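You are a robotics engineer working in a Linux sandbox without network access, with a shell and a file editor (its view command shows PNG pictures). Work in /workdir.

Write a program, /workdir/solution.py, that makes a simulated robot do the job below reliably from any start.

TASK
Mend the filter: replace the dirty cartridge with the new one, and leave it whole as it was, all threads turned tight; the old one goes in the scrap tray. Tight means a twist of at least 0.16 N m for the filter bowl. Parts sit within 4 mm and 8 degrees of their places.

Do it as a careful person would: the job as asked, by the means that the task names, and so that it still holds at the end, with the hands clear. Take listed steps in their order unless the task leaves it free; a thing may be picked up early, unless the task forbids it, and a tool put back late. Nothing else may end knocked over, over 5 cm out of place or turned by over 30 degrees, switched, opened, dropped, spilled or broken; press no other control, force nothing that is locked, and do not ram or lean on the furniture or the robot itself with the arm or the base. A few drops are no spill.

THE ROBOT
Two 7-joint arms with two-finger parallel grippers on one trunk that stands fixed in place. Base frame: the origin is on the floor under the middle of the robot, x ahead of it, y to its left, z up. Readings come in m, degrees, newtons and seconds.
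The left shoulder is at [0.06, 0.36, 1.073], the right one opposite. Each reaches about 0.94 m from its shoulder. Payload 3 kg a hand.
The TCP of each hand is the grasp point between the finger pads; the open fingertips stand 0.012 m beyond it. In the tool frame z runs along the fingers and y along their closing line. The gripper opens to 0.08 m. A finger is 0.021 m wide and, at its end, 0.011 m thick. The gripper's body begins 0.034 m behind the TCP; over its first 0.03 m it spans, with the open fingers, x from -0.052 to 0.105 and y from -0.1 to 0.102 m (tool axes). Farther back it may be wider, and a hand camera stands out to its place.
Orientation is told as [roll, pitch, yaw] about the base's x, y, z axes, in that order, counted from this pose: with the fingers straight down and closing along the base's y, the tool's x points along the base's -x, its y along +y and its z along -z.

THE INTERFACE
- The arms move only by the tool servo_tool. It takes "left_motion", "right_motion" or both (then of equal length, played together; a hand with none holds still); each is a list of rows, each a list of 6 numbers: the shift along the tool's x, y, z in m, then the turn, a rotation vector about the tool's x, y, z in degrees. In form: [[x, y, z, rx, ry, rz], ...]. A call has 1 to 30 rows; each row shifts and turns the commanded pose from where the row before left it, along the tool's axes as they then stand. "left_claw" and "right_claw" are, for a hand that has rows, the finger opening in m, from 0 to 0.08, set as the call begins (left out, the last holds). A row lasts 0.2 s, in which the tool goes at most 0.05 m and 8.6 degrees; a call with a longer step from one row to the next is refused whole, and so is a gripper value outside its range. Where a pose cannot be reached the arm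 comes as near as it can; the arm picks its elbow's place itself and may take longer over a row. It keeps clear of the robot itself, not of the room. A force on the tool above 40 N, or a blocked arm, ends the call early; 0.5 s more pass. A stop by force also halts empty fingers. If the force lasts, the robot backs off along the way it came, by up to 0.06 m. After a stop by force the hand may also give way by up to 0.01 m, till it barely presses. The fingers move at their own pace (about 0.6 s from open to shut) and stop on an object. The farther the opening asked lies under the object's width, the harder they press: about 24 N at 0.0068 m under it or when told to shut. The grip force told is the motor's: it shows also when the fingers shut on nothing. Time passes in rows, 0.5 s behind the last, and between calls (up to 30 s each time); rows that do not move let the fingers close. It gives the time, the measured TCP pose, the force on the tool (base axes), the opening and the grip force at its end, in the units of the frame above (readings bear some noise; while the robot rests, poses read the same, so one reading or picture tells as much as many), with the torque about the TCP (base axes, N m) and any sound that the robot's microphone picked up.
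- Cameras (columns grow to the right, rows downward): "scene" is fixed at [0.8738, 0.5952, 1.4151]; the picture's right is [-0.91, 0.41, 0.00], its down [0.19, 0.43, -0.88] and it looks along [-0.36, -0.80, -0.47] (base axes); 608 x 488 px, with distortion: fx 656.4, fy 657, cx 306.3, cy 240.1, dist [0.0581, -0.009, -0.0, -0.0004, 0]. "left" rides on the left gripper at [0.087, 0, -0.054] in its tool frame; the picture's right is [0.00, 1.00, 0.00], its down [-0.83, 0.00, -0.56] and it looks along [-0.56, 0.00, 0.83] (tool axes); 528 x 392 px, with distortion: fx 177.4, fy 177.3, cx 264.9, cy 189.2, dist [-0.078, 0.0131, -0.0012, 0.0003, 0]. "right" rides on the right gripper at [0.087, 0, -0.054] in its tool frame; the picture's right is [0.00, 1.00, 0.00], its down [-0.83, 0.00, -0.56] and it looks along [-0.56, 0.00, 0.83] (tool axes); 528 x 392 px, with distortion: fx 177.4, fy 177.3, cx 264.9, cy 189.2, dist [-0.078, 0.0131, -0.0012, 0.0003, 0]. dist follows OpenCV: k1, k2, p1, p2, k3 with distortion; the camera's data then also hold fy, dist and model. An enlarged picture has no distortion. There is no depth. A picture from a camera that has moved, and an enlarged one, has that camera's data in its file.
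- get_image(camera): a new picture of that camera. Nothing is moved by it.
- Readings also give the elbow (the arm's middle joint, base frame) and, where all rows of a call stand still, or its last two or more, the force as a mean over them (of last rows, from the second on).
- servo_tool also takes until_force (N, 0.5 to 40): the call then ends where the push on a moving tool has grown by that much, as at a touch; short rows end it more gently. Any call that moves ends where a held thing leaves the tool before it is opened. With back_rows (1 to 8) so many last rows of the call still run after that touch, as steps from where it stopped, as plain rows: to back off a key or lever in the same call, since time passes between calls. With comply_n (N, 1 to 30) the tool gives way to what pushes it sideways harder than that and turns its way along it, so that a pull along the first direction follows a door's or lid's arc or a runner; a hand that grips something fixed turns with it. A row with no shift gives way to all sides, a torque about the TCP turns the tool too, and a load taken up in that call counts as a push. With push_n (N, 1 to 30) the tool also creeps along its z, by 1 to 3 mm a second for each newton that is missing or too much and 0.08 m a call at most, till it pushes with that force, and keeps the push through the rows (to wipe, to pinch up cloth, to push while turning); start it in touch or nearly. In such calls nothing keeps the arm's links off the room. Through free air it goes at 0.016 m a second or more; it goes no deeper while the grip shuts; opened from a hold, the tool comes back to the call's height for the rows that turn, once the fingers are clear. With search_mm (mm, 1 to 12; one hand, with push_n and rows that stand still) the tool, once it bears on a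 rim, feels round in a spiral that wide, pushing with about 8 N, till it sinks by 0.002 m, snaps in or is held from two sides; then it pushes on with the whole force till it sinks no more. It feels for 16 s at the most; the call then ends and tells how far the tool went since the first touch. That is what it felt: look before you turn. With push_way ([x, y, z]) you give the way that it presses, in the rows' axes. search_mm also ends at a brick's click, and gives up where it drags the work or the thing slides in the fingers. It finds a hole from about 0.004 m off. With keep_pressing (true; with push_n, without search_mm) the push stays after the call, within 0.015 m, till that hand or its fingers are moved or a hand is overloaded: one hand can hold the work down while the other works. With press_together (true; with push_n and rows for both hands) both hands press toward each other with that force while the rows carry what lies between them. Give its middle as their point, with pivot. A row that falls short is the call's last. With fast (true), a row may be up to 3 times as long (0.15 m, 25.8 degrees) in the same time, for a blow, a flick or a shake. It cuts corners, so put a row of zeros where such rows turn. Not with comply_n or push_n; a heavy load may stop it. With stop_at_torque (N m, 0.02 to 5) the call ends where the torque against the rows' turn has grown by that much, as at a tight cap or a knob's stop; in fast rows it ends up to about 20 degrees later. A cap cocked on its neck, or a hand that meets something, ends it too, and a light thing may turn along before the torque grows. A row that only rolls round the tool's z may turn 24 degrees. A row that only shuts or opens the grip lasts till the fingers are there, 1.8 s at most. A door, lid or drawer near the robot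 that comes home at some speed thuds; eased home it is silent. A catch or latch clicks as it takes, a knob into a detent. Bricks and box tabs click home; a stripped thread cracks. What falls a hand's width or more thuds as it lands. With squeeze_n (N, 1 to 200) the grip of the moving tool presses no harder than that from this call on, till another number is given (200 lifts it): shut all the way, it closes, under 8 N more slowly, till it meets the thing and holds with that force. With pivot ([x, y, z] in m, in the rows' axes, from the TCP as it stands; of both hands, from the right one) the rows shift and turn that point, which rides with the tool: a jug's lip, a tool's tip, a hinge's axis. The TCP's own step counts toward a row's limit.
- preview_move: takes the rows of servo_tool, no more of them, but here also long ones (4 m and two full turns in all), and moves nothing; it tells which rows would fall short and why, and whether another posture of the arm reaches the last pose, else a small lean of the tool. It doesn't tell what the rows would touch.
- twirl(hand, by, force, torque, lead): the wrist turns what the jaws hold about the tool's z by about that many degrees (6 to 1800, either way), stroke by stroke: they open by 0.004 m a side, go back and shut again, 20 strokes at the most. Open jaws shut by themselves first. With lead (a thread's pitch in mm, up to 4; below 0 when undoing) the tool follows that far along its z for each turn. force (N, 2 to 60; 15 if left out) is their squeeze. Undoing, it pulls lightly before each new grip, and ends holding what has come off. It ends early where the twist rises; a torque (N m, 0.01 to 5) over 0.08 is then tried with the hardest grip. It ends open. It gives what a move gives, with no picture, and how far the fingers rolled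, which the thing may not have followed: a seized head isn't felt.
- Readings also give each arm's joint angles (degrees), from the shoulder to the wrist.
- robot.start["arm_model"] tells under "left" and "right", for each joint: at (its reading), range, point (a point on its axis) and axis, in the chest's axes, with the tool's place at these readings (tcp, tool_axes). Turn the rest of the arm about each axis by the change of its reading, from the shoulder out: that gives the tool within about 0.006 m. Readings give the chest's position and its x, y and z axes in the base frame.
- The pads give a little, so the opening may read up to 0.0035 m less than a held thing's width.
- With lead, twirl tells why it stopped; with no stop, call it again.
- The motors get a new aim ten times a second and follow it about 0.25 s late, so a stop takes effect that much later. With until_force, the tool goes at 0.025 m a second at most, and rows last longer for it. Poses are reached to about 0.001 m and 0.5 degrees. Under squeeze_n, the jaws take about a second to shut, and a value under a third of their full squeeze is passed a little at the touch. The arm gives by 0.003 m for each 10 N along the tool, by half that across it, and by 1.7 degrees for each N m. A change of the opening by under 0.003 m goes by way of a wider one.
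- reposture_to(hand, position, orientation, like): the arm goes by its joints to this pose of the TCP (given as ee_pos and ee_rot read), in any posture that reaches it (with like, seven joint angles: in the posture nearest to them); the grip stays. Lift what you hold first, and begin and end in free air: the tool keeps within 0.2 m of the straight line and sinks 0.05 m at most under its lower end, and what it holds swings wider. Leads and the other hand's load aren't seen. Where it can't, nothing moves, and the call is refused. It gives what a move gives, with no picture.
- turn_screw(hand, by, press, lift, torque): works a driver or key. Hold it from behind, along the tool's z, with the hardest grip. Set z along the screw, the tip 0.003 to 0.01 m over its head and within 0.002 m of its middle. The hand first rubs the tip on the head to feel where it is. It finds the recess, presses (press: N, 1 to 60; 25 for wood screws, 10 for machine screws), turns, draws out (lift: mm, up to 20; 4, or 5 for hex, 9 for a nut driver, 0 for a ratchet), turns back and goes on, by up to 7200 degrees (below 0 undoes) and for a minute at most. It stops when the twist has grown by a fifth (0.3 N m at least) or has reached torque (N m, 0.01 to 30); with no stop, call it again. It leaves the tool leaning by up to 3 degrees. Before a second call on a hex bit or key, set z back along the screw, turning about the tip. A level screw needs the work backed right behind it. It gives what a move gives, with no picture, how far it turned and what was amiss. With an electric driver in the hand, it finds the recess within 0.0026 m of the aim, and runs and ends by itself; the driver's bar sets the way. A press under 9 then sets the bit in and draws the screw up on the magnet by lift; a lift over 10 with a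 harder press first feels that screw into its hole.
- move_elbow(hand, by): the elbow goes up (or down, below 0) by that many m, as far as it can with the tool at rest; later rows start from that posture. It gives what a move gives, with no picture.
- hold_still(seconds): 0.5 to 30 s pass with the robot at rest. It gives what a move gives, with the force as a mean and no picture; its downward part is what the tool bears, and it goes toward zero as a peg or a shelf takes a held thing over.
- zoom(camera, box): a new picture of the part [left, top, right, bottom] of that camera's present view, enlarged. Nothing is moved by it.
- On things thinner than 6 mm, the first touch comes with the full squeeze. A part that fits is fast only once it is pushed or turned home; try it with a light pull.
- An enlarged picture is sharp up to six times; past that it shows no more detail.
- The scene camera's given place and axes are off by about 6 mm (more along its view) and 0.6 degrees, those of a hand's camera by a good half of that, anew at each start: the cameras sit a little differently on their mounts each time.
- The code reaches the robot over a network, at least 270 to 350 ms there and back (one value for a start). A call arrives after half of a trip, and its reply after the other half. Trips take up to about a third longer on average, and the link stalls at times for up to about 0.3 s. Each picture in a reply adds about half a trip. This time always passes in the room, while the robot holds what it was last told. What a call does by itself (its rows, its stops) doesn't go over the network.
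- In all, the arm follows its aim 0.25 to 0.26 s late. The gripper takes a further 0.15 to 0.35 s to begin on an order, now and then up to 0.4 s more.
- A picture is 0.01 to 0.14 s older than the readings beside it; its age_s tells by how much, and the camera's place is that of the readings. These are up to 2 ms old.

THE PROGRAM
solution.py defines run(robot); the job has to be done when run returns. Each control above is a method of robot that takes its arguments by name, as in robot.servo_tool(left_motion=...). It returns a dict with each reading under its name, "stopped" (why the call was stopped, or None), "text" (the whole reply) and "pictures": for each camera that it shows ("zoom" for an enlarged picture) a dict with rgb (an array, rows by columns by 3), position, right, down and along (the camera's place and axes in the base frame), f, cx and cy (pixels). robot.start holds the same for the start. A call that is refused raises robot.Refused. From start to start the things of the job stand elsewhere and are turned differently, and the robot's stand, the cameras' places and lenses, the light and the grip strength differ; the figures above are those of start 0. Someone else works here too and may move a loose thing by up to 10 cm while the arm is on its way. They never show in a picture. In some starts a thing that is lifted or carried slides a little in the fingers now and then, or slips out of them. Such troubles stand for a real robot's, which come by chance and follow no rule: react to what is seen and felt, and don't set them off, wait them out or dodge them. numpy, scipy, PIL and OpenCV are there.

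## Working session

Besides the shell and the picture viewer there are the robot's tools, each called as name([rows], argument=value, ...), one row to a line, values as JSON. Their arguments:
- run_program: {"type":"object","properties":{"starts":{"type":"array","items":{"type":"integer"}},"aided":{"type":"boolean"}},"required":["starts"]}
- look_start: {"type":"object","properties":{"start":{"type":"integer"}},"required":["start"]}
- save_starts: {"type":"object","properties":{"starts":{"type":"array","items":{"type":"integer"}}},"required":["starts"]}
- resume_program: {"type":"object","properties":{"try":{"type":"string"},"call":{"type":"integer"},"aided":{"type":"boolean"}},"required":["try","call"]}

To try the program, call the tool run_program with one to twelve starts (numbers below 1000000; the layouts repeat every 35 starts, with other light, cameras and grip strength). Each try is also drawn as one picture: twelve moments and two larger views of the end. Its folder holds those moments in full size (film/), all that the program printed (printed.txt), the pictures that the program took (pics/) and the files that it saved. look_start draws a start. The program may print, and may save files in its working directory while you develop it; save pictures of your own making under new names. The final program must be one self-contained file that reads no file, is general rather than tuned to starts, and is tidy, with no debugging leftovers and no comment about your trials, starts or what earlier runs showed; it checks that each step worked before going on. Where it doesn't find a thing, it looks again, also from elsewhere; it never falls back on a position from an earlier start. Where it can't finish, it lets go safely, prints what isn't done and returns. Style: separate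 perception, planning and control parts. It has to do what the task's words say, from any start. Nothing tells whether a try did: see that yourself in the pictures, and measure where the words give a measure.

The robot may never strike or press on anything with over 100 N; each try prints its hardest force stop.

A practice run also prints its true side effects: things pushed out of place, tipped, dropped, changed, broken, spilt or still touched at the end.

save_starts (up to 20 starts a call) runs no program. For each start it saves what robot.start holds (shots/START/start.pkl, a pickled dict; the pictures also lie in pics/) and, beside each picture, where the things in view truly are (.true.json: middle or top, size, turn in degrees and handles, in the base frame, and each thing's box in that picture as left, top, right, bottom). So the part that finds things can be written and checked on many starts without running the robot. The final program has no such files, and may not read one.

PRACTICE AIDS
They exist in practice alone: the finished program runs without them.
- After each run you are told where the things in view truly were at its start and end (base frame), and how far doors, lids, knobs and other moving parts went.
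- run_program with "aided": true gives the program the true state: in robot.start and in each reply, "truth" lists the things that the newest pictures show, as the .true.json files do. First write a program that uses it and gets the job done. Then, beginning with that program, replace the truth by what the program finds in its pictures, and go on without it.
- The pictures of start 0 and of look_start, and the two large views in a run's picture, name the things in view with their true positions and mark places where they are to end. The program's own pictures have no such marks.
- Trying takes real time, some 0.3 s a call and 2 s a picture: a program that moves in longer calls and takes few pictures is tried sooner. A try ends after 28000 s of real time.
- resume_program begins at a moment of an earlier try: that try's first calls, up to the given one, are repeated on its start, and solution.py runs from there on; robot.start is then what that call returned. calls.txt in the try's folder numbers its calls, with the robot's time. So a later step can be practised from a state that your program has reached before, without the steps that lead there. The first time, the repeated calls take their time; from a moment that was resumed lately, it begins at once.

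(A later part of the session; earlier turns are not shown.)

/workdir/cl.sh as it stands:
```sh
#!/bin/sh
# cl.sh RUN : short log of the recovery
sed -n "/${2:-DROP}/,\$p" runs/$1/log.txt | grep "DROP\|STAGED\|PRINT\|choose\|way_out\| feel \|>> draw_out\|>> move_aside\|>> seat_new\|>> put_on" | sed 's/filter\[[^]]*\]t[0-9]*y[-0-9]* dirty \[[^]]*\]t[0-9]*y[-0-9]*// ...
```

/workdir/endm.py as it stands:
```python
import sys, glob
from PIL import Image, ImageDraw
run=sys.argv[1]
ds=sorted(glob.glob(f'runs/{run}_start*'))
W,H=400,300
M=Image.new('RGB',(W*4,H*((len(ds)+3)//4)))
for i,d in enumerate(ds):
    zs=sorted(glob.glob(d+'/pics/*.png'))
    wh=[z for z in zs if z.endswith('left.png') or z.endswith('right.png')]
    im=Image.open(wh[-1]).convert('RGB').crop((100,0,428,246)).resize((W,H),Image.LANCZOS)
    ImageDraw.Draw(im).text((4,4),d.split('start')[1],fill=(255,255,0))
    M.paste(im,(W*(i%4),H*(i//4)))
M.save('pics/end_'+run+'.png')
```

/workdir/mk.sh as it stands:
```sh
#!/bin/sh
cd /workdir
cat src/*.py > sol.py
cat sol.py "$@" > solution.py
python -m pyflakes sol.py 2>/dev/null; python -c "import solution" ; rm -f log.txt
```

run_program(starts=[179,180,181,182,183,184,185,186,187,188,189,190], aided=true)

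```text
start 179: the program ran to its end; ended at 549 s after 253 calls; force stops 0; side effects: none; picture: runs/044_start179/film.png
truly, at the start (base frame, m): cartridge middle [0.531, 0.065, 0.872], turned -58.0 degrees; filter bowl middle [0.69, -0.065, 0.91], turned -90.0 degrees; dirty cartridge middle [0.69, -0.065, 0.91], turned -90.0 degrees; scrap top [0.539, -0.072, 0.854], turned -32.0 degrees; blue t-shirt middle [0.582, 0.219, 0.876]; scrap tray middle [0.539, -0.072, 0.861], turned -32.0 degrees; cup pallet middle [0.8, 0.395, 0.875], turned -90.0 degrees
truly, at the end (base frame, m): 
Setback: dropped on purpose.
Setback: the hand met something on its way down.
The filter is mended.

start 180: the program ran to its end; ended at 580 s after 279 calls; force stops 0; side effects: none; picture: runs/044_start180/film.png
truly, at the start (base frame, m): cartridge middle [0.727, -0.17, 0.872], turned -34.0 degrees; filter bowl middle [0.79, -0.115, 0.91], turned -90.0 degrees; dirty cartridge middle [0.79, -0.115, 0.91], turned -90.0 degrees; scrap top [0.63, -0.129, 0.854], turned -97.0 degrees; blue t-shirt middle [0.682, 0.169, 0.876]; scrap tray middle [0.63, -0.129, 0.861], turned -97.0 degrees
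truly, at the end (base frame, m): cartridge middle [0.791, -0.115, 0.91], turned -34.0 degrees; filter bowl middle [0.79, -0.115, 0.91], turned -130.0 degrees; dirty cartridge middle [0.63, -0.13, 0.869], turned -115.0 degrees; scrap top [0.63, -0.129, 0.854], turned -97.0 degrees; scrap tray middle [0.63, -0.129, 0.861], turned -97.0 degrees; blue t-shirt middle [0.682, 0.169, 0.876]
Setback: dropped on purpose.
The filter is mended.

start 181: the program ran to its end; ended at 461 s after 233 calls; force stops 0; side effects: none; picture: runs/044_start181/film.png
truly, at the start (base frame, m): cartridge middle [0.564, 0.05, 0.872], turned 164.0 degrees; filter bowl middle [0.74, -0.015, 0.91], turned -90.0 degrees; dirty cartridge middle [0.74, -0.015, 0.91], turned -90.0 degrees; scrap top [0.595, -0.063, 0.854], turned -89.0 degrees; blue t-shirt middle [0.632, 0.269, 0.876]; scrap tray middle [0.595, -0.063, 0.861], turned -89.0 degrees
truly, at the end (base frame, m): cartridge middle [0.741, -0.016, 0.91], turned 165.0 degrees; filter bowl middle [0.74, -0.015, 0.91], turned -64.0 degrees; dirty cartridge middle [0.594, -0.063, 0.876], turned -96.0 degrees; scrap top [0.595, -0.063, 0.854], turned -89.0 degrees; scrap tray middle [0.595, -0.063, 0.861], turned -89.0 degrees; blue t-shirt middle [0.632, 0.269, 0.876]
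Setback: dropped on purpose.
The filter is mended.

start 182: the program ran to its end; ended at 588 s after 284 calls; force stops 0; side effects: none; picture: runs/044_start182/film.png
truly, at the start (base frame, m): cartridge middle [0.71, 0.018, 0.872], turned 112.0 degrees; filter bowl middle [0.69, -0.115, 0.91], turned -90.0 degrees; dirty cartridge middle [0.69, -0.115, 0.91], turned -90.0 degrees; scrap top [0.549, -0.114, 0.854], turned -34.0 degrees; blue t-shirt middle [0.582, 0.169, 0.876]; scrap tray middle [0.549, -0.114, 0.861], turned -34.0 degrees; cup pallet middle [0.8, 0.345, 0.875], turned -90.0 degrees
truly, at the end (base frame, m): cartridge middle [0.691, -0.114, 0.91], turned -112.0 degrees; filter bowl middle [0.69, -0.115, 0.91], turned -158.0 degrees; dirty cartridge middle [0.546, -0.115, 0.876], turned -90.0 degrees; scrap top [0.549, -0.114, 0.854], turned -34.0 degrees; scrap tray middle [0.549, -0.114, 0.861], turned -34.0 degrees; blue t-shirt middle [0.582, 0.169, 0.876]
Setback: dropped on purpose.
The filter is mended.

start 183: the program ran to its end; ended at 482 s after 247 calls; force stops 0; side effects: none; picture: runs/044_start183/film.png
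truly, at the start (base frame, m): cartridge middle [0.668, 0.171, 0.872], turned 73.0 degrees; filter bowl middle [0.74, 0.085, 0.91], turned -90.0 degrees; dirty cartridge middle [0.74, 0.085, 0.91], turned -90.0 degrees; scrap top [0.605, 0.034, 0.854], turned -91.0 degrees; blue t-shirt middle [0.633, 0.369, 0.876]; scrap tray middle [0.605, 0.034, 0.861], turned -91.0 degrees
truly, at the end (base frame, m): cartridge middle [0.741, 0.085, 0.91], turned 74.0 degrees; filter bowl middle [0.74, 0.085, 0.91], turned -96.0 degrees; dirty cartridge middle [0.603, 0.037, 0.876], turned -135.0 degrees; scrap top [0.605, 0.034, 0.854], turned -91.0 degrees; scrap tray middle [0.605, 0.034, 0.861], turned -91.0 degrees; blue t-shirt middle [0.633, 0.369, 0.876]
Setback: the new cartridge doesn't show where it was.
Setback: dropped on purpose.
The filter is mended.

start 184: the program ran to its end; ended at 545 s after 262 calls; force stops 0; side effects: none; picture: runs/044_start184/film.png
truly, at the start (base frame, m): cartridge middle [0.744, 0.107, 0.872], turned 22.0 degrees; filter bowl middle [0.69, -0.015, 0.91], turned -90.0 degrees; dirty cartridge middle [0.69, -0.015, 0.91], turned -90.0 degrees; scrap top [0.535, -0.01, 0.854], turned -75.0 degrees; blue t-shirt middle [0.582, 0.269, 0.876]; cup pallet middle [0.8, 0.445, 0.875], turned -90.0 degrees; scrap tray middle [0.535, -0.01, 0.861], turned -75.0 degrees
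truly, at the end (base frame, m): cartridge middle [0.69, -0.015, 0.91], turned 37.0 degrees; filter bowl middle [0.69, -0.015, 0.91], turned -23.0 degrees; dirty cartridge middle [0.535, -0.012, 0.876], turned -71.0 degrees; scrap top [0.535, -0.01, 0.854], turned -75.0 degrees; scrap tray middle [0.535, -0.01, 0.861], turned -75.0 degrees; blue t-shirt middle [0.582, 0.269, 0.876]
Setback: dropped on purpose.
The filter is mended.

start 185: the program ran to its end; ended at 470 s after 242 calls; force stops 0; side effects: none; picture: runs/044_start185/film.png
truly, at the start (base frame, m): cartridge middle [0.692, -0.023, 0.872], turned -111.0 degrees; filter bowl middle [0.69, -0.115, 0.91], turned -90.0 degrees; dirty cartridge middle [0.69, -0.115, 0.91], turned -90.0 degrees; scrap top [0.53, -0.125, 0.854], turned 16.0 degrees; blue t-shirt middle [0.582, 0.169, 0.876]; cup pallet middle [0.8, 0.345, 0.875], turned -90.0 degrees; scrap tray middle [0.53, -0.125, 0.861], turned 16.0 degrees
truly, at the end (base frame, m): cartridge middle [0.69, -0.114, 0.91], turned -106.0 degrees; filter bowl middle [0.69, -0.115, 0.91], turned 13.0 degrees; dirty cartridge middle [0.529, -0.125, 0.876], turned -103.0 degrees; scrap top [0.53, -0.125, 0.854], turned 16.0 degrees; scrap tray middle [0.53, -0.125, 0.861], turned 16.0 degrees; blue t-shirt middle [0.582, 0.169, 0.876]
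Setback: dropped on purpose.
The filter is mended.

start 186: the program ran to its end; ended at 587 s after 291 calls; force stops 0; side effects: none; picture: runs/044_start186/film.png
truly, at the start (base frame, m): cartridge middle [0.55, 0.12, 0.872], turned -161.0 degrees; filter bowl middle [0.69, 0.035, 0.91], turned -90.0 degrees; dirty cartridge middle [0.69, 0.035, 0.91], turned -90.0 degrees; scrap top [0.532, -0.021, 0.854], turned 70.0 degrees; blue t-shirt middle [0.583, 0.319, 0.876]; scrap tray middle [0.532, -0.021, 0.861], turned 70.0 degrees; cup pallet middle [0.8, 0.495, 0.875], turned -90.0 degrees
truly, at the end (base frame, m): 
Setback: dropped on purpose.
The filter is mended.

start 187: the program ran to its end; ended at 588 s after 291 calls; force stops 0; side effects: none; picture: runs/044_start187/film.png
truly, at the start (base frame, m): cartridge middle [0.761, 0.141, 0.872], turned -180.0 degrees; filter bowl middle [0.69, 0.035, 0.91], turned -90.0 degrees; dirty cartridge middle [0.69, 0.035, 0.91], turned -90.0 degrees; scrap top [0.526, 0.065, 0.854], turned -73.0 degrees; blue t-shirt middle [0.583, 0.319, 0.876]; scrap tray middle [0.526, 0.065, 0.861], turned -73.0 degrees
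truly, at the end (base frame, m): cartridge middle [0.691, 0.035, 0.91], turned 11.0 degrees; filter bowl middle [0.69, 0.035, 0.91], turned -19.0 degrees; dirty cartridge middle [0.527, 0.064, 0.876], turned -96.0 degrees; scrap top [0.526, 0.065, 0.854], turned -73.0 degrees; scrap tray middle [0.526, 0.065, 0.861], turned -73.0 degrees; blue t-shirt middle [0.583, 0.319, 0.876]
Setback: dropped on purpose.
The filter is mended.

start 188: the program ran to its end; ended at 591 s after 299 calls; force stops 0; side effects: none; picture: runs/044_start188/film.png
truly, at the start (base frame, m): cartridge middle [0.578, -0.105, 0.872], turned 150.0 degrees; filter bowl middle [0.64, -0.015, 0.91], turned -90.0 degrees; dirty cartridge middle [0.64, -0.015, 0.91], turned -90.0 degrees; scrap top [0.52, 0.059, 0.854], turned -13.0 degrees; blue t-shirt middle [0.532, 0.269, 0.876]; scrap tray middle [0.52, 0.059, 0.861], turned -13.0 degrees
truly, at the end (base frame, m): cartridge middle [0.641, -0.016, 0.91], turned 150.0 degrees; filter bowl middle [0.64, -0.015, 0.91], turned 22.0 degrees; dirty cartridge middle [0.515, 0.056, 0.876], turned -150.0 degrees; scrap top [0.515, 0.06, 0.854], turned -13.0 degrees; scrap tray middle [0.515, 0.06, 0.861], turned -13.0 degrees; blue t-shirt middle [0.532, 0.27, 0.875]
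Setback: the bowl doesn't show where it was.
Setback: dropped on purpose.
The filter is mended.

start 189: the program ran to its end; ended at 465 s after 243 calls; force stops 0; side effects: none; picture: runs/044_start189/film.png
truly, at the start (base frame, m): cartridge middle [0.673, 0.092, 0.872], turned -53.0 degrees; filter bowl middle [0.64, -0.015, 0.91], turned -90.0 degrees; dirty cartridge middle [0.64, -0.015, 0.91], turned -90.0 degrees; scrap top [0.512, 0.046, 0.854], turned -93.0 degrees; blue t-shirt middle [0.532, 0.269, 0.876]; scrap tray middle [0.512, 0.046, 0.861], turned -93.0 degrees
truly, at the end (base frame, m): cartridge middle [0.639, -0.015, 0.91], turned -52.0 degrees; filter bowl middle [0.64, -0.015, 0.91], turned -82.0 degrees; dirty cartridge middle [0.511, 0.045, 0.876], turned -71.0 degrees; scrap top [0.512, 0.046, 0.854], turned -93.0 degrees; scrap tray middle [0.512, 0.046, 0.861], turned -93.0 degrees; blue t-shirt middle [0.532, 0.269, 0.876]
Setback: dropped on purpose.
The filter is mended.

start 190: the program ran to its end; ended at 630 s after 311 calls; force stops 0; side effects: none; picture: runs/044_start190/film.png
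truly, at the start (base frame, m): cartridge middle [0.716, 0.071, 0.872], turned -25.0 degrees; filter bowl middle [0.79, -0.065, 0.91], turned -90.0 degrees; dirty cartridge middle [0.79, -0.065, 0.91], turned -90.0 degrees; scrap top [0.631, -0.109, 0.854], turned -103.0 degrees; blue t-shirt middle [0.682, 0.219, 0.876]; scrap tray middle [0.631, -0.109, 0.861], turned -103.0 degrees; cup pallet middle [0.9, 0.395, 0.875], turned -90.0 degrees
truly, at the end (base frame, m): cartridge middle [0.79, -0.064, 0.91], turned -25.0 degrees; filter bowl middle [0.79, -0.065, 0.91], turned 35.0 degrees; dirty cartridge middle [0.629, -0.109, 0.876], turned -60.0 degrees; scrap top [0.631, -0.109, 0.854], turned -103.0 degrees; scrap tray middle [0.631, -0.109, 0.861], turned -103.0 degrees; blue t-shirt middle [0.682, 0.219, 0.876]
Setback: the part slipped out of the fingers.
Setback: dropped on purpose.
The filter is mended.
```

```bash
cd /workdir; for s in 179 186; do tail -n 3 runs/044_start$s/log.txt | cut -c1-200; done; grep -c "draw_out" runs/044_start*/log.txt; python endm.py 044; ./cl.sh 044_start179 | head -30
```

```text
[253 543] PRINT The filter is mended.
[253 543] END filter[618  35 880]t0y-130 dirty [538 -73 876]t0y-90 cartri[690 -64 910]t179y-53
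[253 543] hose 90.0
[291 583] PRINT The filter is mended.
[291 583] END filter[740 168 880]t0y-85 dirty [531 -22 876]t0y-135 cartri[690  34 910]t179y-67
[291 583] hose 89.0
runs/044_start179/log.txt:0
runs/044_start180/log.txt:4
runs/044_start181/log.txt:0
runs/044_start182/log.txt:0
runs/044_start183/log.txt:0
runs/044_start184/log.txt:0
runs/044_start185/log.txt:0
runs/044_start186/log.txt:1
runs/044_start187/log.txt:0
runs/044_start188/log.txt:0
runs/044_start189/log.txt:0
runs/044_start190/log.txt:0
[102 228] DROP new cartridge H([689.4 -64.3 968.1] yaw 120 lean [ 6.8 -18.9]) 1.0
[104 233] PRINT Setback: dropped on purpose.
[129 312] >> seat_new cartri[772 -23 872]t180y-53
[130 312] choose(0.0 H([772.7 -22.6 877.5] yaw 75 lean [ 5.8 -1.6]) 0.049) 
[134 331] feel False H([773. -22.7 878. ] yaw 75 lean [ 5.7 -1.3])
[138 339] feel [H([772.1 -23.3 885.1] yaw 75 lean [ 6. -1.7])] 6 0.0020 -> False H([772.4 -23.2 884.8] yaw 75 lean [ 6. -1.7])
[142 341] choose(0.0 H([689.7 -65.4 914.5] yaw 75 lean [ 6.7 -1.8]) 0.049) 
[147 356] feel [H([690.1 -65.6 902.6] yaw 75 lean [ 6.6 -2.4])] 7 0.0020 -> True H([689.9 -64.3 915. ] yaw 75 lean [ 6.6 -2.3])
```

View /workdir/pics/end_044.png

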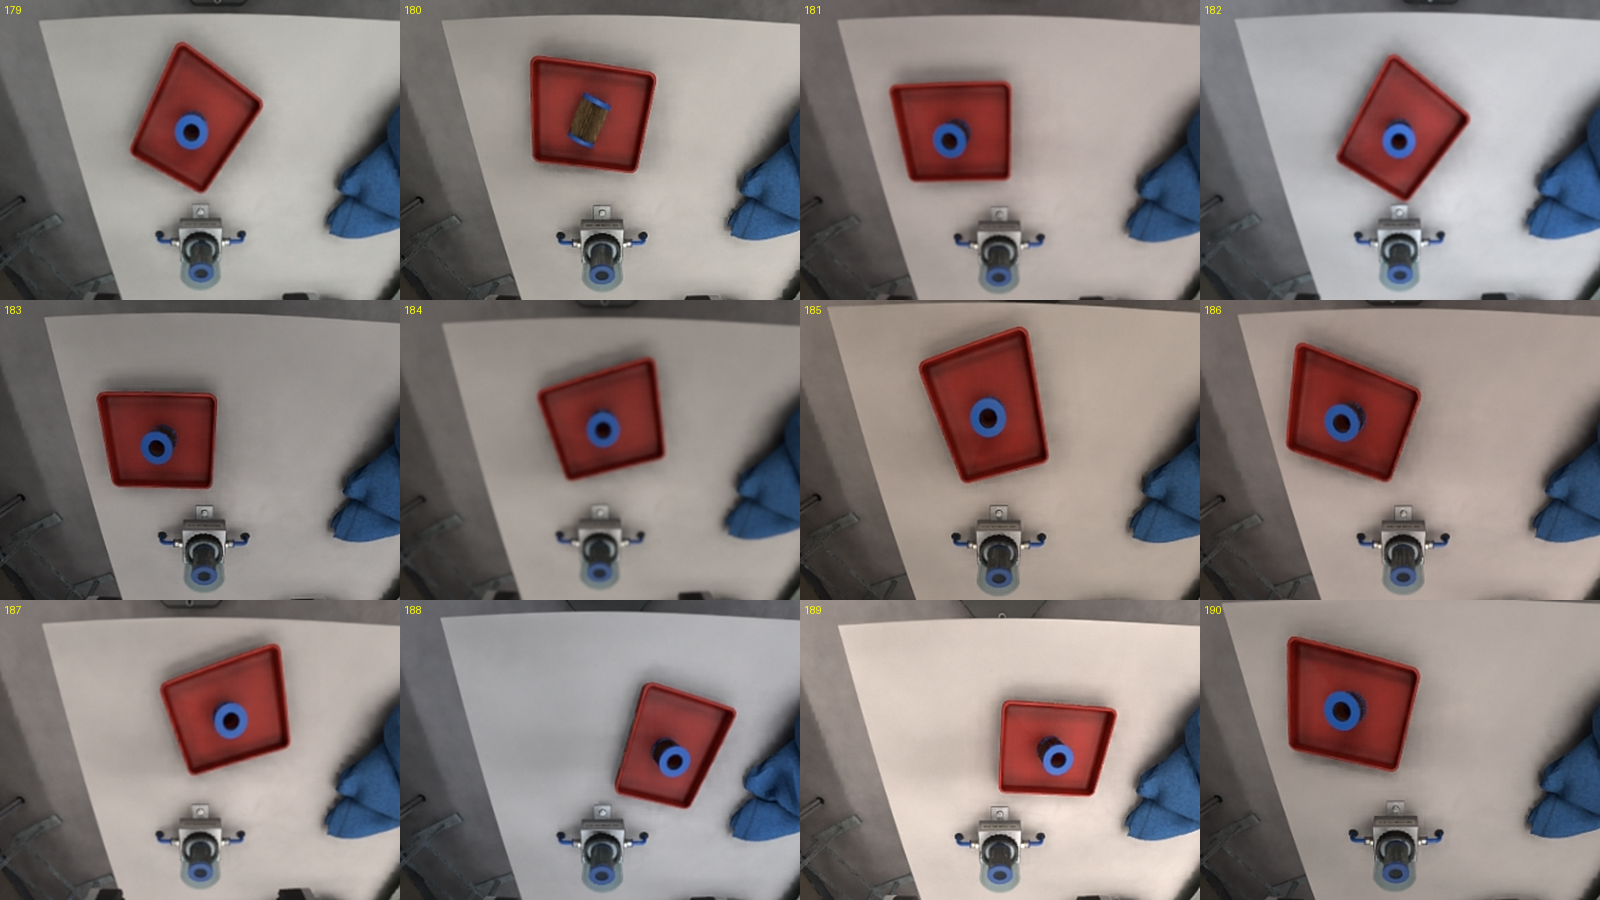

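```bash
cd /workdir; grep -H " END " runs/0{36,37,38,39,40,41,42,44}_start*/log.txt | sed 's#runs/##; s#/log.txt:# #' | grep -v "cartri\[[^]]*\]t[0-3]y" | cut -c1-150; echo; grep -n "put_on_bowl\|tighten_bowl\|>> review" runs/044_start179/log.txt | cut -c1-170; ls runs/044_start179
```

```text
039_start117 [238 531] END filter[690  35 910]t0y-17 dirty [526  68 876]t0y-105 cartri[691  35 910]t180y142
039_start157 [293 646] END filter[686  17 880]t0y-69 dirty [ 502 -131  876]t0y-90 cartri[617 -50 865]t90y-4
039_start162 [240 518] END filter[735 166 880]t0y-86 dirty [540 -23 876]t0y-90 cartri[690  35 910]t179y-167
040_start164 [294 597] END filter[690 -65 910]t0y-46 dirty [ 526 -127  876]t0y-90 cartri[691 -65 910]t180y-20
041_start167 [240 479] END filter[ 690 -115  910]t0y-81 dirty [ 587 -171  876]t0y-90 cartri[ 691 -115  910]t180y-73
041_start169 [352 753] END filter[724  52 880]t0y-144 dirty [646 -56 876]t0y-120 cartri[864  40 865]t90y91
042_start173 [283 652] END filter[739  61 880]t0y-145 dirty [606 -61 876]t0y-104 cartri[603 -30 869]t90y106
042_start174 [280 578] END filter[640 -65 910]t0y-93 dirty [496 -89 876]t0y-90 cartri[639 -66 910]t180y-38
042_start175 [293 619] END filter[740 -65 910]t0y-81 dirty [592 -86 876]t0y-90 cartri[741 -65 910]t180y-59
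044_start179 [253 543] END filter[618  35 880]t0y-130 dirty [538 -73 876]t0y-90 cartri[690 -64 910]t179y-53
044_start186 [291 583] END filter[740 168 880]t0y-85 dirty [531 -22 876]t0y-135 cartri[690  34 910]t179y-67
044_start187 [291 581] END filter[690  35 910]t0y-19 dirty [527  64 876]t0y-96 cartri[691  35 910]t180y11

16:[18 46] >> review [new cartridge] filter[690 -65 910]t0y-90 dirty [690 -65 910]t0y-90 cartri[531  65 872]t0y-58
78:[107 236] >> review [bowl,dirty cartridge,new cartridge] filter[618  35 880]t0y-130 dirty [538 -73 876]t0y-90 cartri[772 -23 872]t180y-53
116:[152 361] >> put_on_bowl  filter[618  35 880]t0y-130 dirty [538 -73 876]t0y-90 cartri[690 -64 910]t179y-53
123:[160 376] >> review [bowl,dirty cartridge,new cartridge] filter[618  35 880]t0y-130 dirty [538 -73 876]t0y-90 cartri[690 -64 910]t179y-53
130:[168 379] >> put_on_bowl  filter[618  35 880]t0y-130 dirty [538 -73 876]t0y-90 cartri[690 -64 910]t179y-53
153:[200 436] >> tighten_bowl  filter[618  35 880]t0y-130 dirty [538 -73 876]t0y-90 cartri[690 -64 910]t179y-53
180:[248 540] >> review [bowl,dirty cartridge,new cartridge] filter[618  35 880]t0y-130 dirty [538 -73 876]t0y-90 cartri[690 -64 910]t179y-53
calls.txt
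film
film.png
fits.pkl
log.txt
pics
printed.txt
solution.py
table.pkl
tablemap.pnggrep: runs/036_start*/log.txt: No such file or directory
grep: runs/037_start*/log.txt: No such file or directory
grep: runs/038_start*/log.txt: No such file or directory
```

View /workdir/runs/044_start179/film.png

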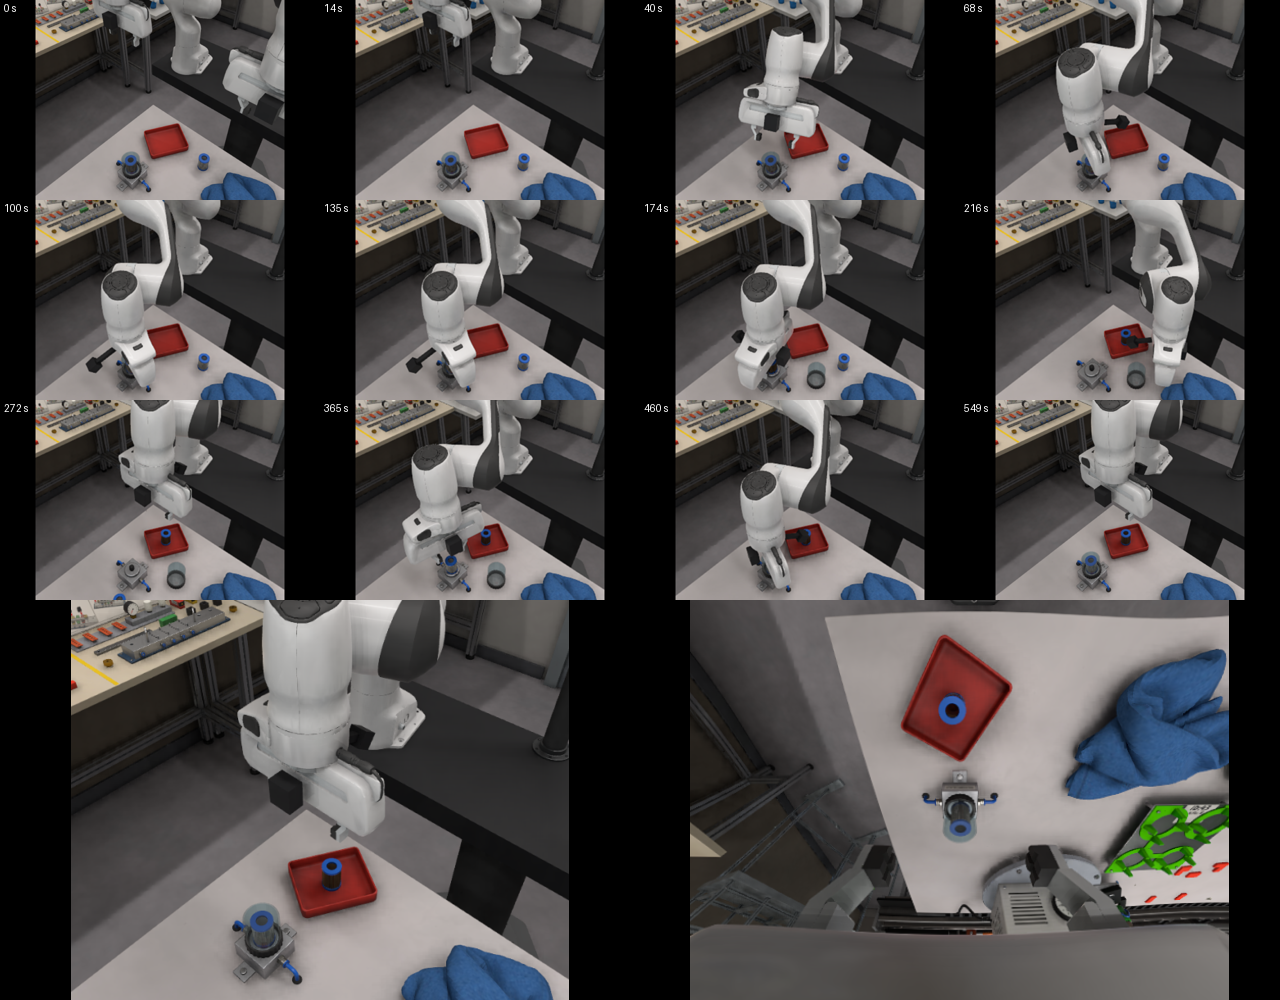

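```bash
cd /workdir; ./mk.sh; cmp sol.py solution.py && echo same; awk 'length>120' solution.py | wc -l; cp solution.py v/cand_045.py
```

```text
same
0
```

run_program(starts=[3000,3001,3002,3003,3004,3005,3006,3007,3008,3009,3010,3011], aided=false)

```text
start 3000: the program ran to its end; ended at 404 s after 197 calls; force stops 0; side effects: none; picture: runs/045_start3000/film.png
truly, at the start (base frame, m): cartridge middle [0.602, 0.145, 0.872], turned 152.0 degrees; filter bowl middle [0.74, -0.015, 0.91], turned -90.0 degrees; dirty cartridge middle [0.74, -0.015, 0.91], turned -90.0 degrees; scrap top [0.641, -0.026, 0.856], turned 87.0 degrees; blue t-shirt middle [0.632, 0.269, 0.876]; scrap tray middle [0.641, -0.026, 0.863], turned 87.0 degrees; cup pallet middle [0.85, 0.445, 0.875], turned -90.0 degrees
truly, at the end (base frame, m): cartridge middle [0.741, -0.014, 0.91], turned 152.0 degrees; filter bowl middle [0.74, -0.015, 0.91], turned -122.0 degrees; dirty cartridge middle [0.641, -0.024, 0.878], turned -90.0 degrees; scrap top [0.641, -0.026, 0.856], turned 87.0 degrees; scrap tray middle [0.641, -0.026, 0.863], turned 87.0 degrees; blue t-shirt middle [0.632, 0.269, 0.876]
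The filter is mended.

start 3001: the program ran to its end; ended at 394 s after 188 calls; force stops 0; side effects: none; picture: runs/045_start3001/film.png
truly, at the start (base frame, m): cartridge middle [0.826, -0.075, 0.872], turned 176.0 degrees; filter bowl middle [0.74, -0.015, 0.91], turned -90.0 degrees; dirty cartridge middle [0.74, -0.015, 0.91], turned -90.0 degrees; scrap top [0.618, 0.087, 0.854], turned -155.0 degrees; blue t-shirt middle [0.632, 0.269, 0.876]; scrap tray middle [0.618, 0.087, 0.861], turned -155.0 degrees
truly, at the end (base frame, m): cartridge middle [0.741, -0.016, 0.91], turned 176.0 degrees; filter bowl middle [0.74, -0.015, 0.91], turned -64.0 degrees; dirty cartridge middle [0.615, 0.087, 0.876], turned -149.0 degrees; scrap top [0.618, 0.087, 0.854], turned -155.0 degrees; scrap tray middle [0.618, 0.087, 0.861], turned -155.0 degrees; blue t-shirt middle [0.632, 0.269, 0.876]
The filter is mended.

start 3002: the program ran to its end; ended at 423 s after 209 calls; force stops 0; side effects: none; picture: runs/045_start3002/film.png
truly, at the start (base frame, m): cartridge middle [0.54, -0.002, 0.872], turned -133.0 degrees; filter bowl middle [0.69, -0.115, 0.91], turned -90.0 degrees; dirty cartridge middle [0.69, -0.115, 0.91], turned -90.0 degrees; scrap top [0.591, -0.173, 0.854], turned -73.0 degrees; blue t-shirt middle [0.582, 0.169, 0.876]; scrap tray middle [0.591, -0.173, 0.861], turned -73.0 degrees; cup pallet middle [0.8, 0.345, 0.875], turned -90.0 degrees
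truly, at the end (base frame, m): cartridge middle [0.689, -0.115, 0.91], turned -135.0 degrees; filter bowl middle [0.69, -0.115, 0.91], turned -78.0 degrees; dirty cartridge middle [0.59, -0.17, 0.876], turned -90.0 degrees; scrap top [0.591, -0.173, 0.854], turned -73.0 degrees; scrap tray middle [0.591, -0.173, 0.861], turned -73.0 degrees; blue t-shirt middle [0.582, 0.169, 0.876]
The filter is mended.

start 3003: the program ran to its end; ended at 410 s after 197 calls; force stops 0; side effects: none; picture: runs/045_start3003/film.png
truly, at the start (base frame, m): cartridge middle [0.712, 0.019, 0.872], turned 13.0 degrees; filter bowl middle [0.69, 0.085, 0.91], turned -90.0 degrees; dirty cartridge middle [0.69, 0.085, 0.91], turned -90.0 degrees; scrap top [0.521, 0.046, 0.854], turned -77.0 degrees; blue t-shirt middle [0.583, 0.369, 0.876]; scrap tray middle [0.521, 0.046, 0.861], turned -77.0 degrees
truly, at the end (base frame, m): cartridge middle [0.69, 0.085, 0.91], turned 14.0 degrees; filter bowl middle [0.69, 0.085, 0.91], turned -90.0 degrees; dirty cartridge middle [0.52, 0.044, 0.876], turned -91.0 degrees; scrap top [0.521, 0.046, 0.854], turned -77.0 degrees; scrap tray middle [0.521, 0.046, 0.861], turned -77.0 degrees; blue t-shirt middle [0.583, 0.369, 0.876]
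The filter is mended.

start 3004: the program ran to its end; ended at 423 s after 215 calls; force stops 0; side effects: none; picture: runs/045_start3004/film.png
truly, at the start (base frame, m): cartridge middle [0.688, -0.151, 0.872], turned 94.0 degrees; filter bowl middle [0.79, -0.065, 0.91], turned -90.0 degrees; dirty cartridge middle [0.79, -0.065, 0.91], turned -90.0 degrees; scrap top [0.646, -0.055, 0.854], turned -85.0 degrees; blue t-shirt middle [0.682, 0.219, 0.876]; scrap tray middle [0.646, -0.055, 0.861], turned -85.0 degrees; cup pallet middle [0.9, 0.395, 0.875], turned -90.0 degrees
truly, at the end (base frame, m): cartridge middle [0.791, -0.065, 0.91], turned 64.0 degrees; filter bowl middle [0.79, -0.065, 0.91], turned -112.0 degrees; dirty cartridge middle [0.644, -0.056, 0.876], turned -120.0 degrees; scrap top [0.646, -0.055, 0.854], turned -85.0 degrees; scrap tray middle [0.646, -0.055, 0.861], turned -85.0 degrees; blue t-shirt middle [0.682, 0.219, 0.876]
The filter is mended.

start 3005: the program ran to its end; ended at 408 s after 194 calls; force stops 0; side effects: none; picture: runs/045_start3005/film.png
truly, at the start (base frame, m): cartridge middle [0.76, 0.2, 0.872], turned 111.0 degrees; filter bowl middle [0.74, 0.035, 0.91], turned -90.0 degrees; dirty cartridge middle [0.74, 0.035, 0.91], turned -90.0 degrees; scrap top [0.613, 0.041, 0.854], turned -13.0 degrees; blue t-shirt middle [0.632, 0.319, 0.876]; scrap tray middle [0.613, 0.041, 0.861], turned -13.0 degrees
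truly, at the end (base frame, m): cartridge middle [0.74, 0.035, 0.91], turned 110.0 degrees; filter bowl middle [0.74, 0.035, 0.91], turned -18.0 degrees; dirty cartridge middle [0.613, 0.042, 0.876], turned -105.0 degrees; scrap top [0.613, 0.041, 0.854], turned -13.0 degrees; scrap tray middle [0.613, 0.041, 0.861], turned -13.0 degrees; blue t-shirt middle [0.632, 0.319, 0.876]
The filter is mended.

start 3006: the program ran to its end; ended at 418 s after 200 calls; force stops 0; side effects: none; picture: runs/045_start3006/film.png
truly, at the start (base frame, m): cartridge middle [0.667, -0.034, 0.872], turned 107.0 degrees; filter bowl middle [0.79, -0.115, 0.91], turned -90.0 degrees; dirty cartridge middle [0.79, -0.115, 0.91], turned -90.0 degrees; scrap top [0.653, -0.163, 0.854], turned -90.0 degrees; blue t-shirt middle [0.682, 0.169, 0.876]; scrap tray middle [0.653, -0.163, 0.861], turned -90.0 degrees; cup pallet middle [0.9, 0.345, 0.875], turned -90.0 degrees
truly, at the end (base frame, m): cartridge middle [0.79, -0.114, 0.91], turned 98.0 degrees; filter bowl middle [0.79, -0.115, 0.91], turned -141.0 degrees; dirty cartridge middle [0.654, -0.164, 0.876], turned -45.0 degrees; scrap top [0.653, -0.163, 0.854], turned -90.0 degrees; scrap tray middle [0.653, -0.163, 0.861], turned -90.0 degrees; blue t-shirt middle [0.682, 0.169, 0.876]
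The filter is mended.

start 3007: the program ran to its end; ended at 413 s after 195 calls; force stops 0; side effects: none; picture: runs/045_start3007/film.png
truly, at the start (base frame, m): cartridge middle [0.687, 0.002, 0.872], turned 70.0 degrees; filter bowl middle [0.79, -0.115, 0.91], turned -90.0 degrees; dirty cartridge middle [0.79, -0.115, 0.91], turned -90.0 degrees; scrap top [0.677, -0.178, 0.854], turned -85.0 degrees; blue t-shirt middle [0.682, 0.169, 0.876]; scrap tray middle [0.677, -0.178, 0.861], turned -85.0 degrees
truly, at the end (base frame, m): cartridge middle [0.79, -0.115, 0.91], turned 85.0 degrees; filter bowl middle [0.79, -0.115, 0.91], turned -95.0 degrees; dirty cartridge middle [0.675, -0.178, 0.876], turned -75.0 degrees; scrap top [0.677, -0.178, 0.854], turned -85.0 degrees; scrap tray middle [0.677, -0.178, 0.861], turned -85.0 degrees; blue t-shirt middle [0.682, 0.169, 0.876]
The filter is mended.

start 3008: the program ran to its end; ended at 412 s after 200 calls; force stops 0; side effects: none; picture: runs/045_start3008/film.png
truly, at the start (base frame, m): cartridge middle [0.768, -0.156, 0.872], turned -144.0 degrees; filter bowl middle [0.79, -0.065, 0.91], turned -90.0 degrees; dirty cartridge middle [0.79, -0.065, 0.91], turned -90.0 degrees; scrap top [0.645, -0.037, 0.854], turned -164.0 degrees; blue t-shirt middle [0.682, 0.219, 0.876]; scrap tray middle [0.645, -0.037, 0.861], turned -164.0 degrees; cup pallet middle [0.9, 0.395, 0.875], turned -90.0 degrees
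truly, at the end (base frame, m): cartridge middle [0.79, -0.065, 0.91], turned -144.0 degrees; filter bowl middle [0.79, -0.065, 0.91], turned -147.0 degrees; dirty cartridge middle [0.644, -0.038, 0.876], turned -75.0 degrees; scrap top [0.645, -0.037, 0.854], turned -164.0 degrees; scrap tray middle [0.645, -0.037, 0.861], turned -164.0 degrees; blue t-shirt middle [0.682, 0.219, 0.876]
The filter is mended.

start 3009: the program ran to its end; ended at 433 s after 211 calls; force stops 0; side effects: none; picture: runs/045_start3009/film.png
truly, at the start (base frame, m): cartridge middle [0.521, 0.083, 0.872], turned 142.0 degrees; filter bowl middle [0.64, -0.065, 0.91], turned -90.0 degrees; dirty cartridge middle [0.64, -0.065, 0.91], turned -90.0 degrees; scrap top [0.496, -0.09, 0.854], turned 178.0 degrees; blue t-shirt middle [0.532, 0.219, 0.876]; cup pallet middle [0.75, 0.395, 0.875], turned -90.0 degrees; scrap tray middle [0.496, -0.09, 0.861], turned 178.0 degrees
truly, at the end (base frame, m): cartridge middle [0.64, -0.064, 0.91], turned 141.0 degrees; filter bowl middle [0.64, -0.065, 0.91], turned -98.0 degrees; dirty cartridge middle [0.495, -0.091, 0.876], turned -90.0 degrees; scrap top [0.496, -0.09, 0.854], turned 178.0 degrees; scrap tray middle [0.496, -0.09, 0.861], turned 178.0 degrees; blue t-shirt middle [0.532, 0.219, 0.876]
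The filter is mended.

start 3010: the program ran to its end; ended at 409 s after 210 calls; force stops 0; side effects: none; picture: runs/045_start3010/film.png
truly, at the start (base frame, m): cartridge middle [0.57, 0.037, 0.872], turned 19.0 degrees; filter bowl middle [0.74, -0.065, 0.91], turned -90.0 degrees; dirty cartridge middle [0.74, -0.065, 0.91], turned -90.0 degrees; scrap top [0.594, -0.085, 0.854], turned -70.0 degrees; blue t-shirt middle [0.632, 0.219, 0.876]; scrap tray middle [0.594, -0.085, 0.861], turned -70.0 degrees; cup pallet middle [0.85, 0.395, 0.875], turned -90.0 degrees
truly, at the end (base frame, m): cartridge middle [0.74, -0.064, 0.91], turned 19.0 degrees; filter bowl middle [0.74, -0.065, 0.91], turned -78.0 degrees; dirty cartridge middle [0.592, -0.085, 0.876], turned -112.0 degrees; scrap top [0.594, -0.085, 0.854], turned -70.0 degrees; scrap tray middle [0.594, -0.085, 0.861], turned -70.0 degrees; blue t-shirt middle [0.632, 0.219, 0.876]
The filter is mended.

start 3011: the program ran to its end; ended at 476 s after 239 calls; force stops 0; side effects: none; picture: runs/045_start3011/film.png
truly, at the start (base frame, m): cartridge middle [0.434, 0.1, 0.872], turned -12.0 degrees; filter bowl middle [0.64, -0.015, 0.91], turned -90.0 degrees; dirty cartridge middle [0.64, -0.015, 0.91], turned -90.0 degrees; scrap top [0.493, -0.054, 0.854], turned -20.0 degrees; blue t-shirt middle [0.532, 0.269, 0.876]; scrap tray middle [0.493, -0.054, 0.861], turned -20.0 degrees; cup pallet middle [0.75, 0.445, 0.875], turned -90.0 degrees
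truly, at the end (base frame, m): cartridge middle [0.641, -0.014, 0.91], turned -13.0 degrees; filter bowl middle [0.64, -0.015, 0.91], turned -117.0 degrees; dirty cartridge middle [0.491, -0.054, 0.876], turned -65.0 degrees; scrap top [0.493, -0.054, 0.854], turned -20.0 degrees; scrap tray middle [0.493, -0.054, 0.861], turned -20.0 degrees; blue t-shirt middle [0.532, 0.269, 0.876]
Setback: the part slipped out of the fingers.
The filter is mended.
```

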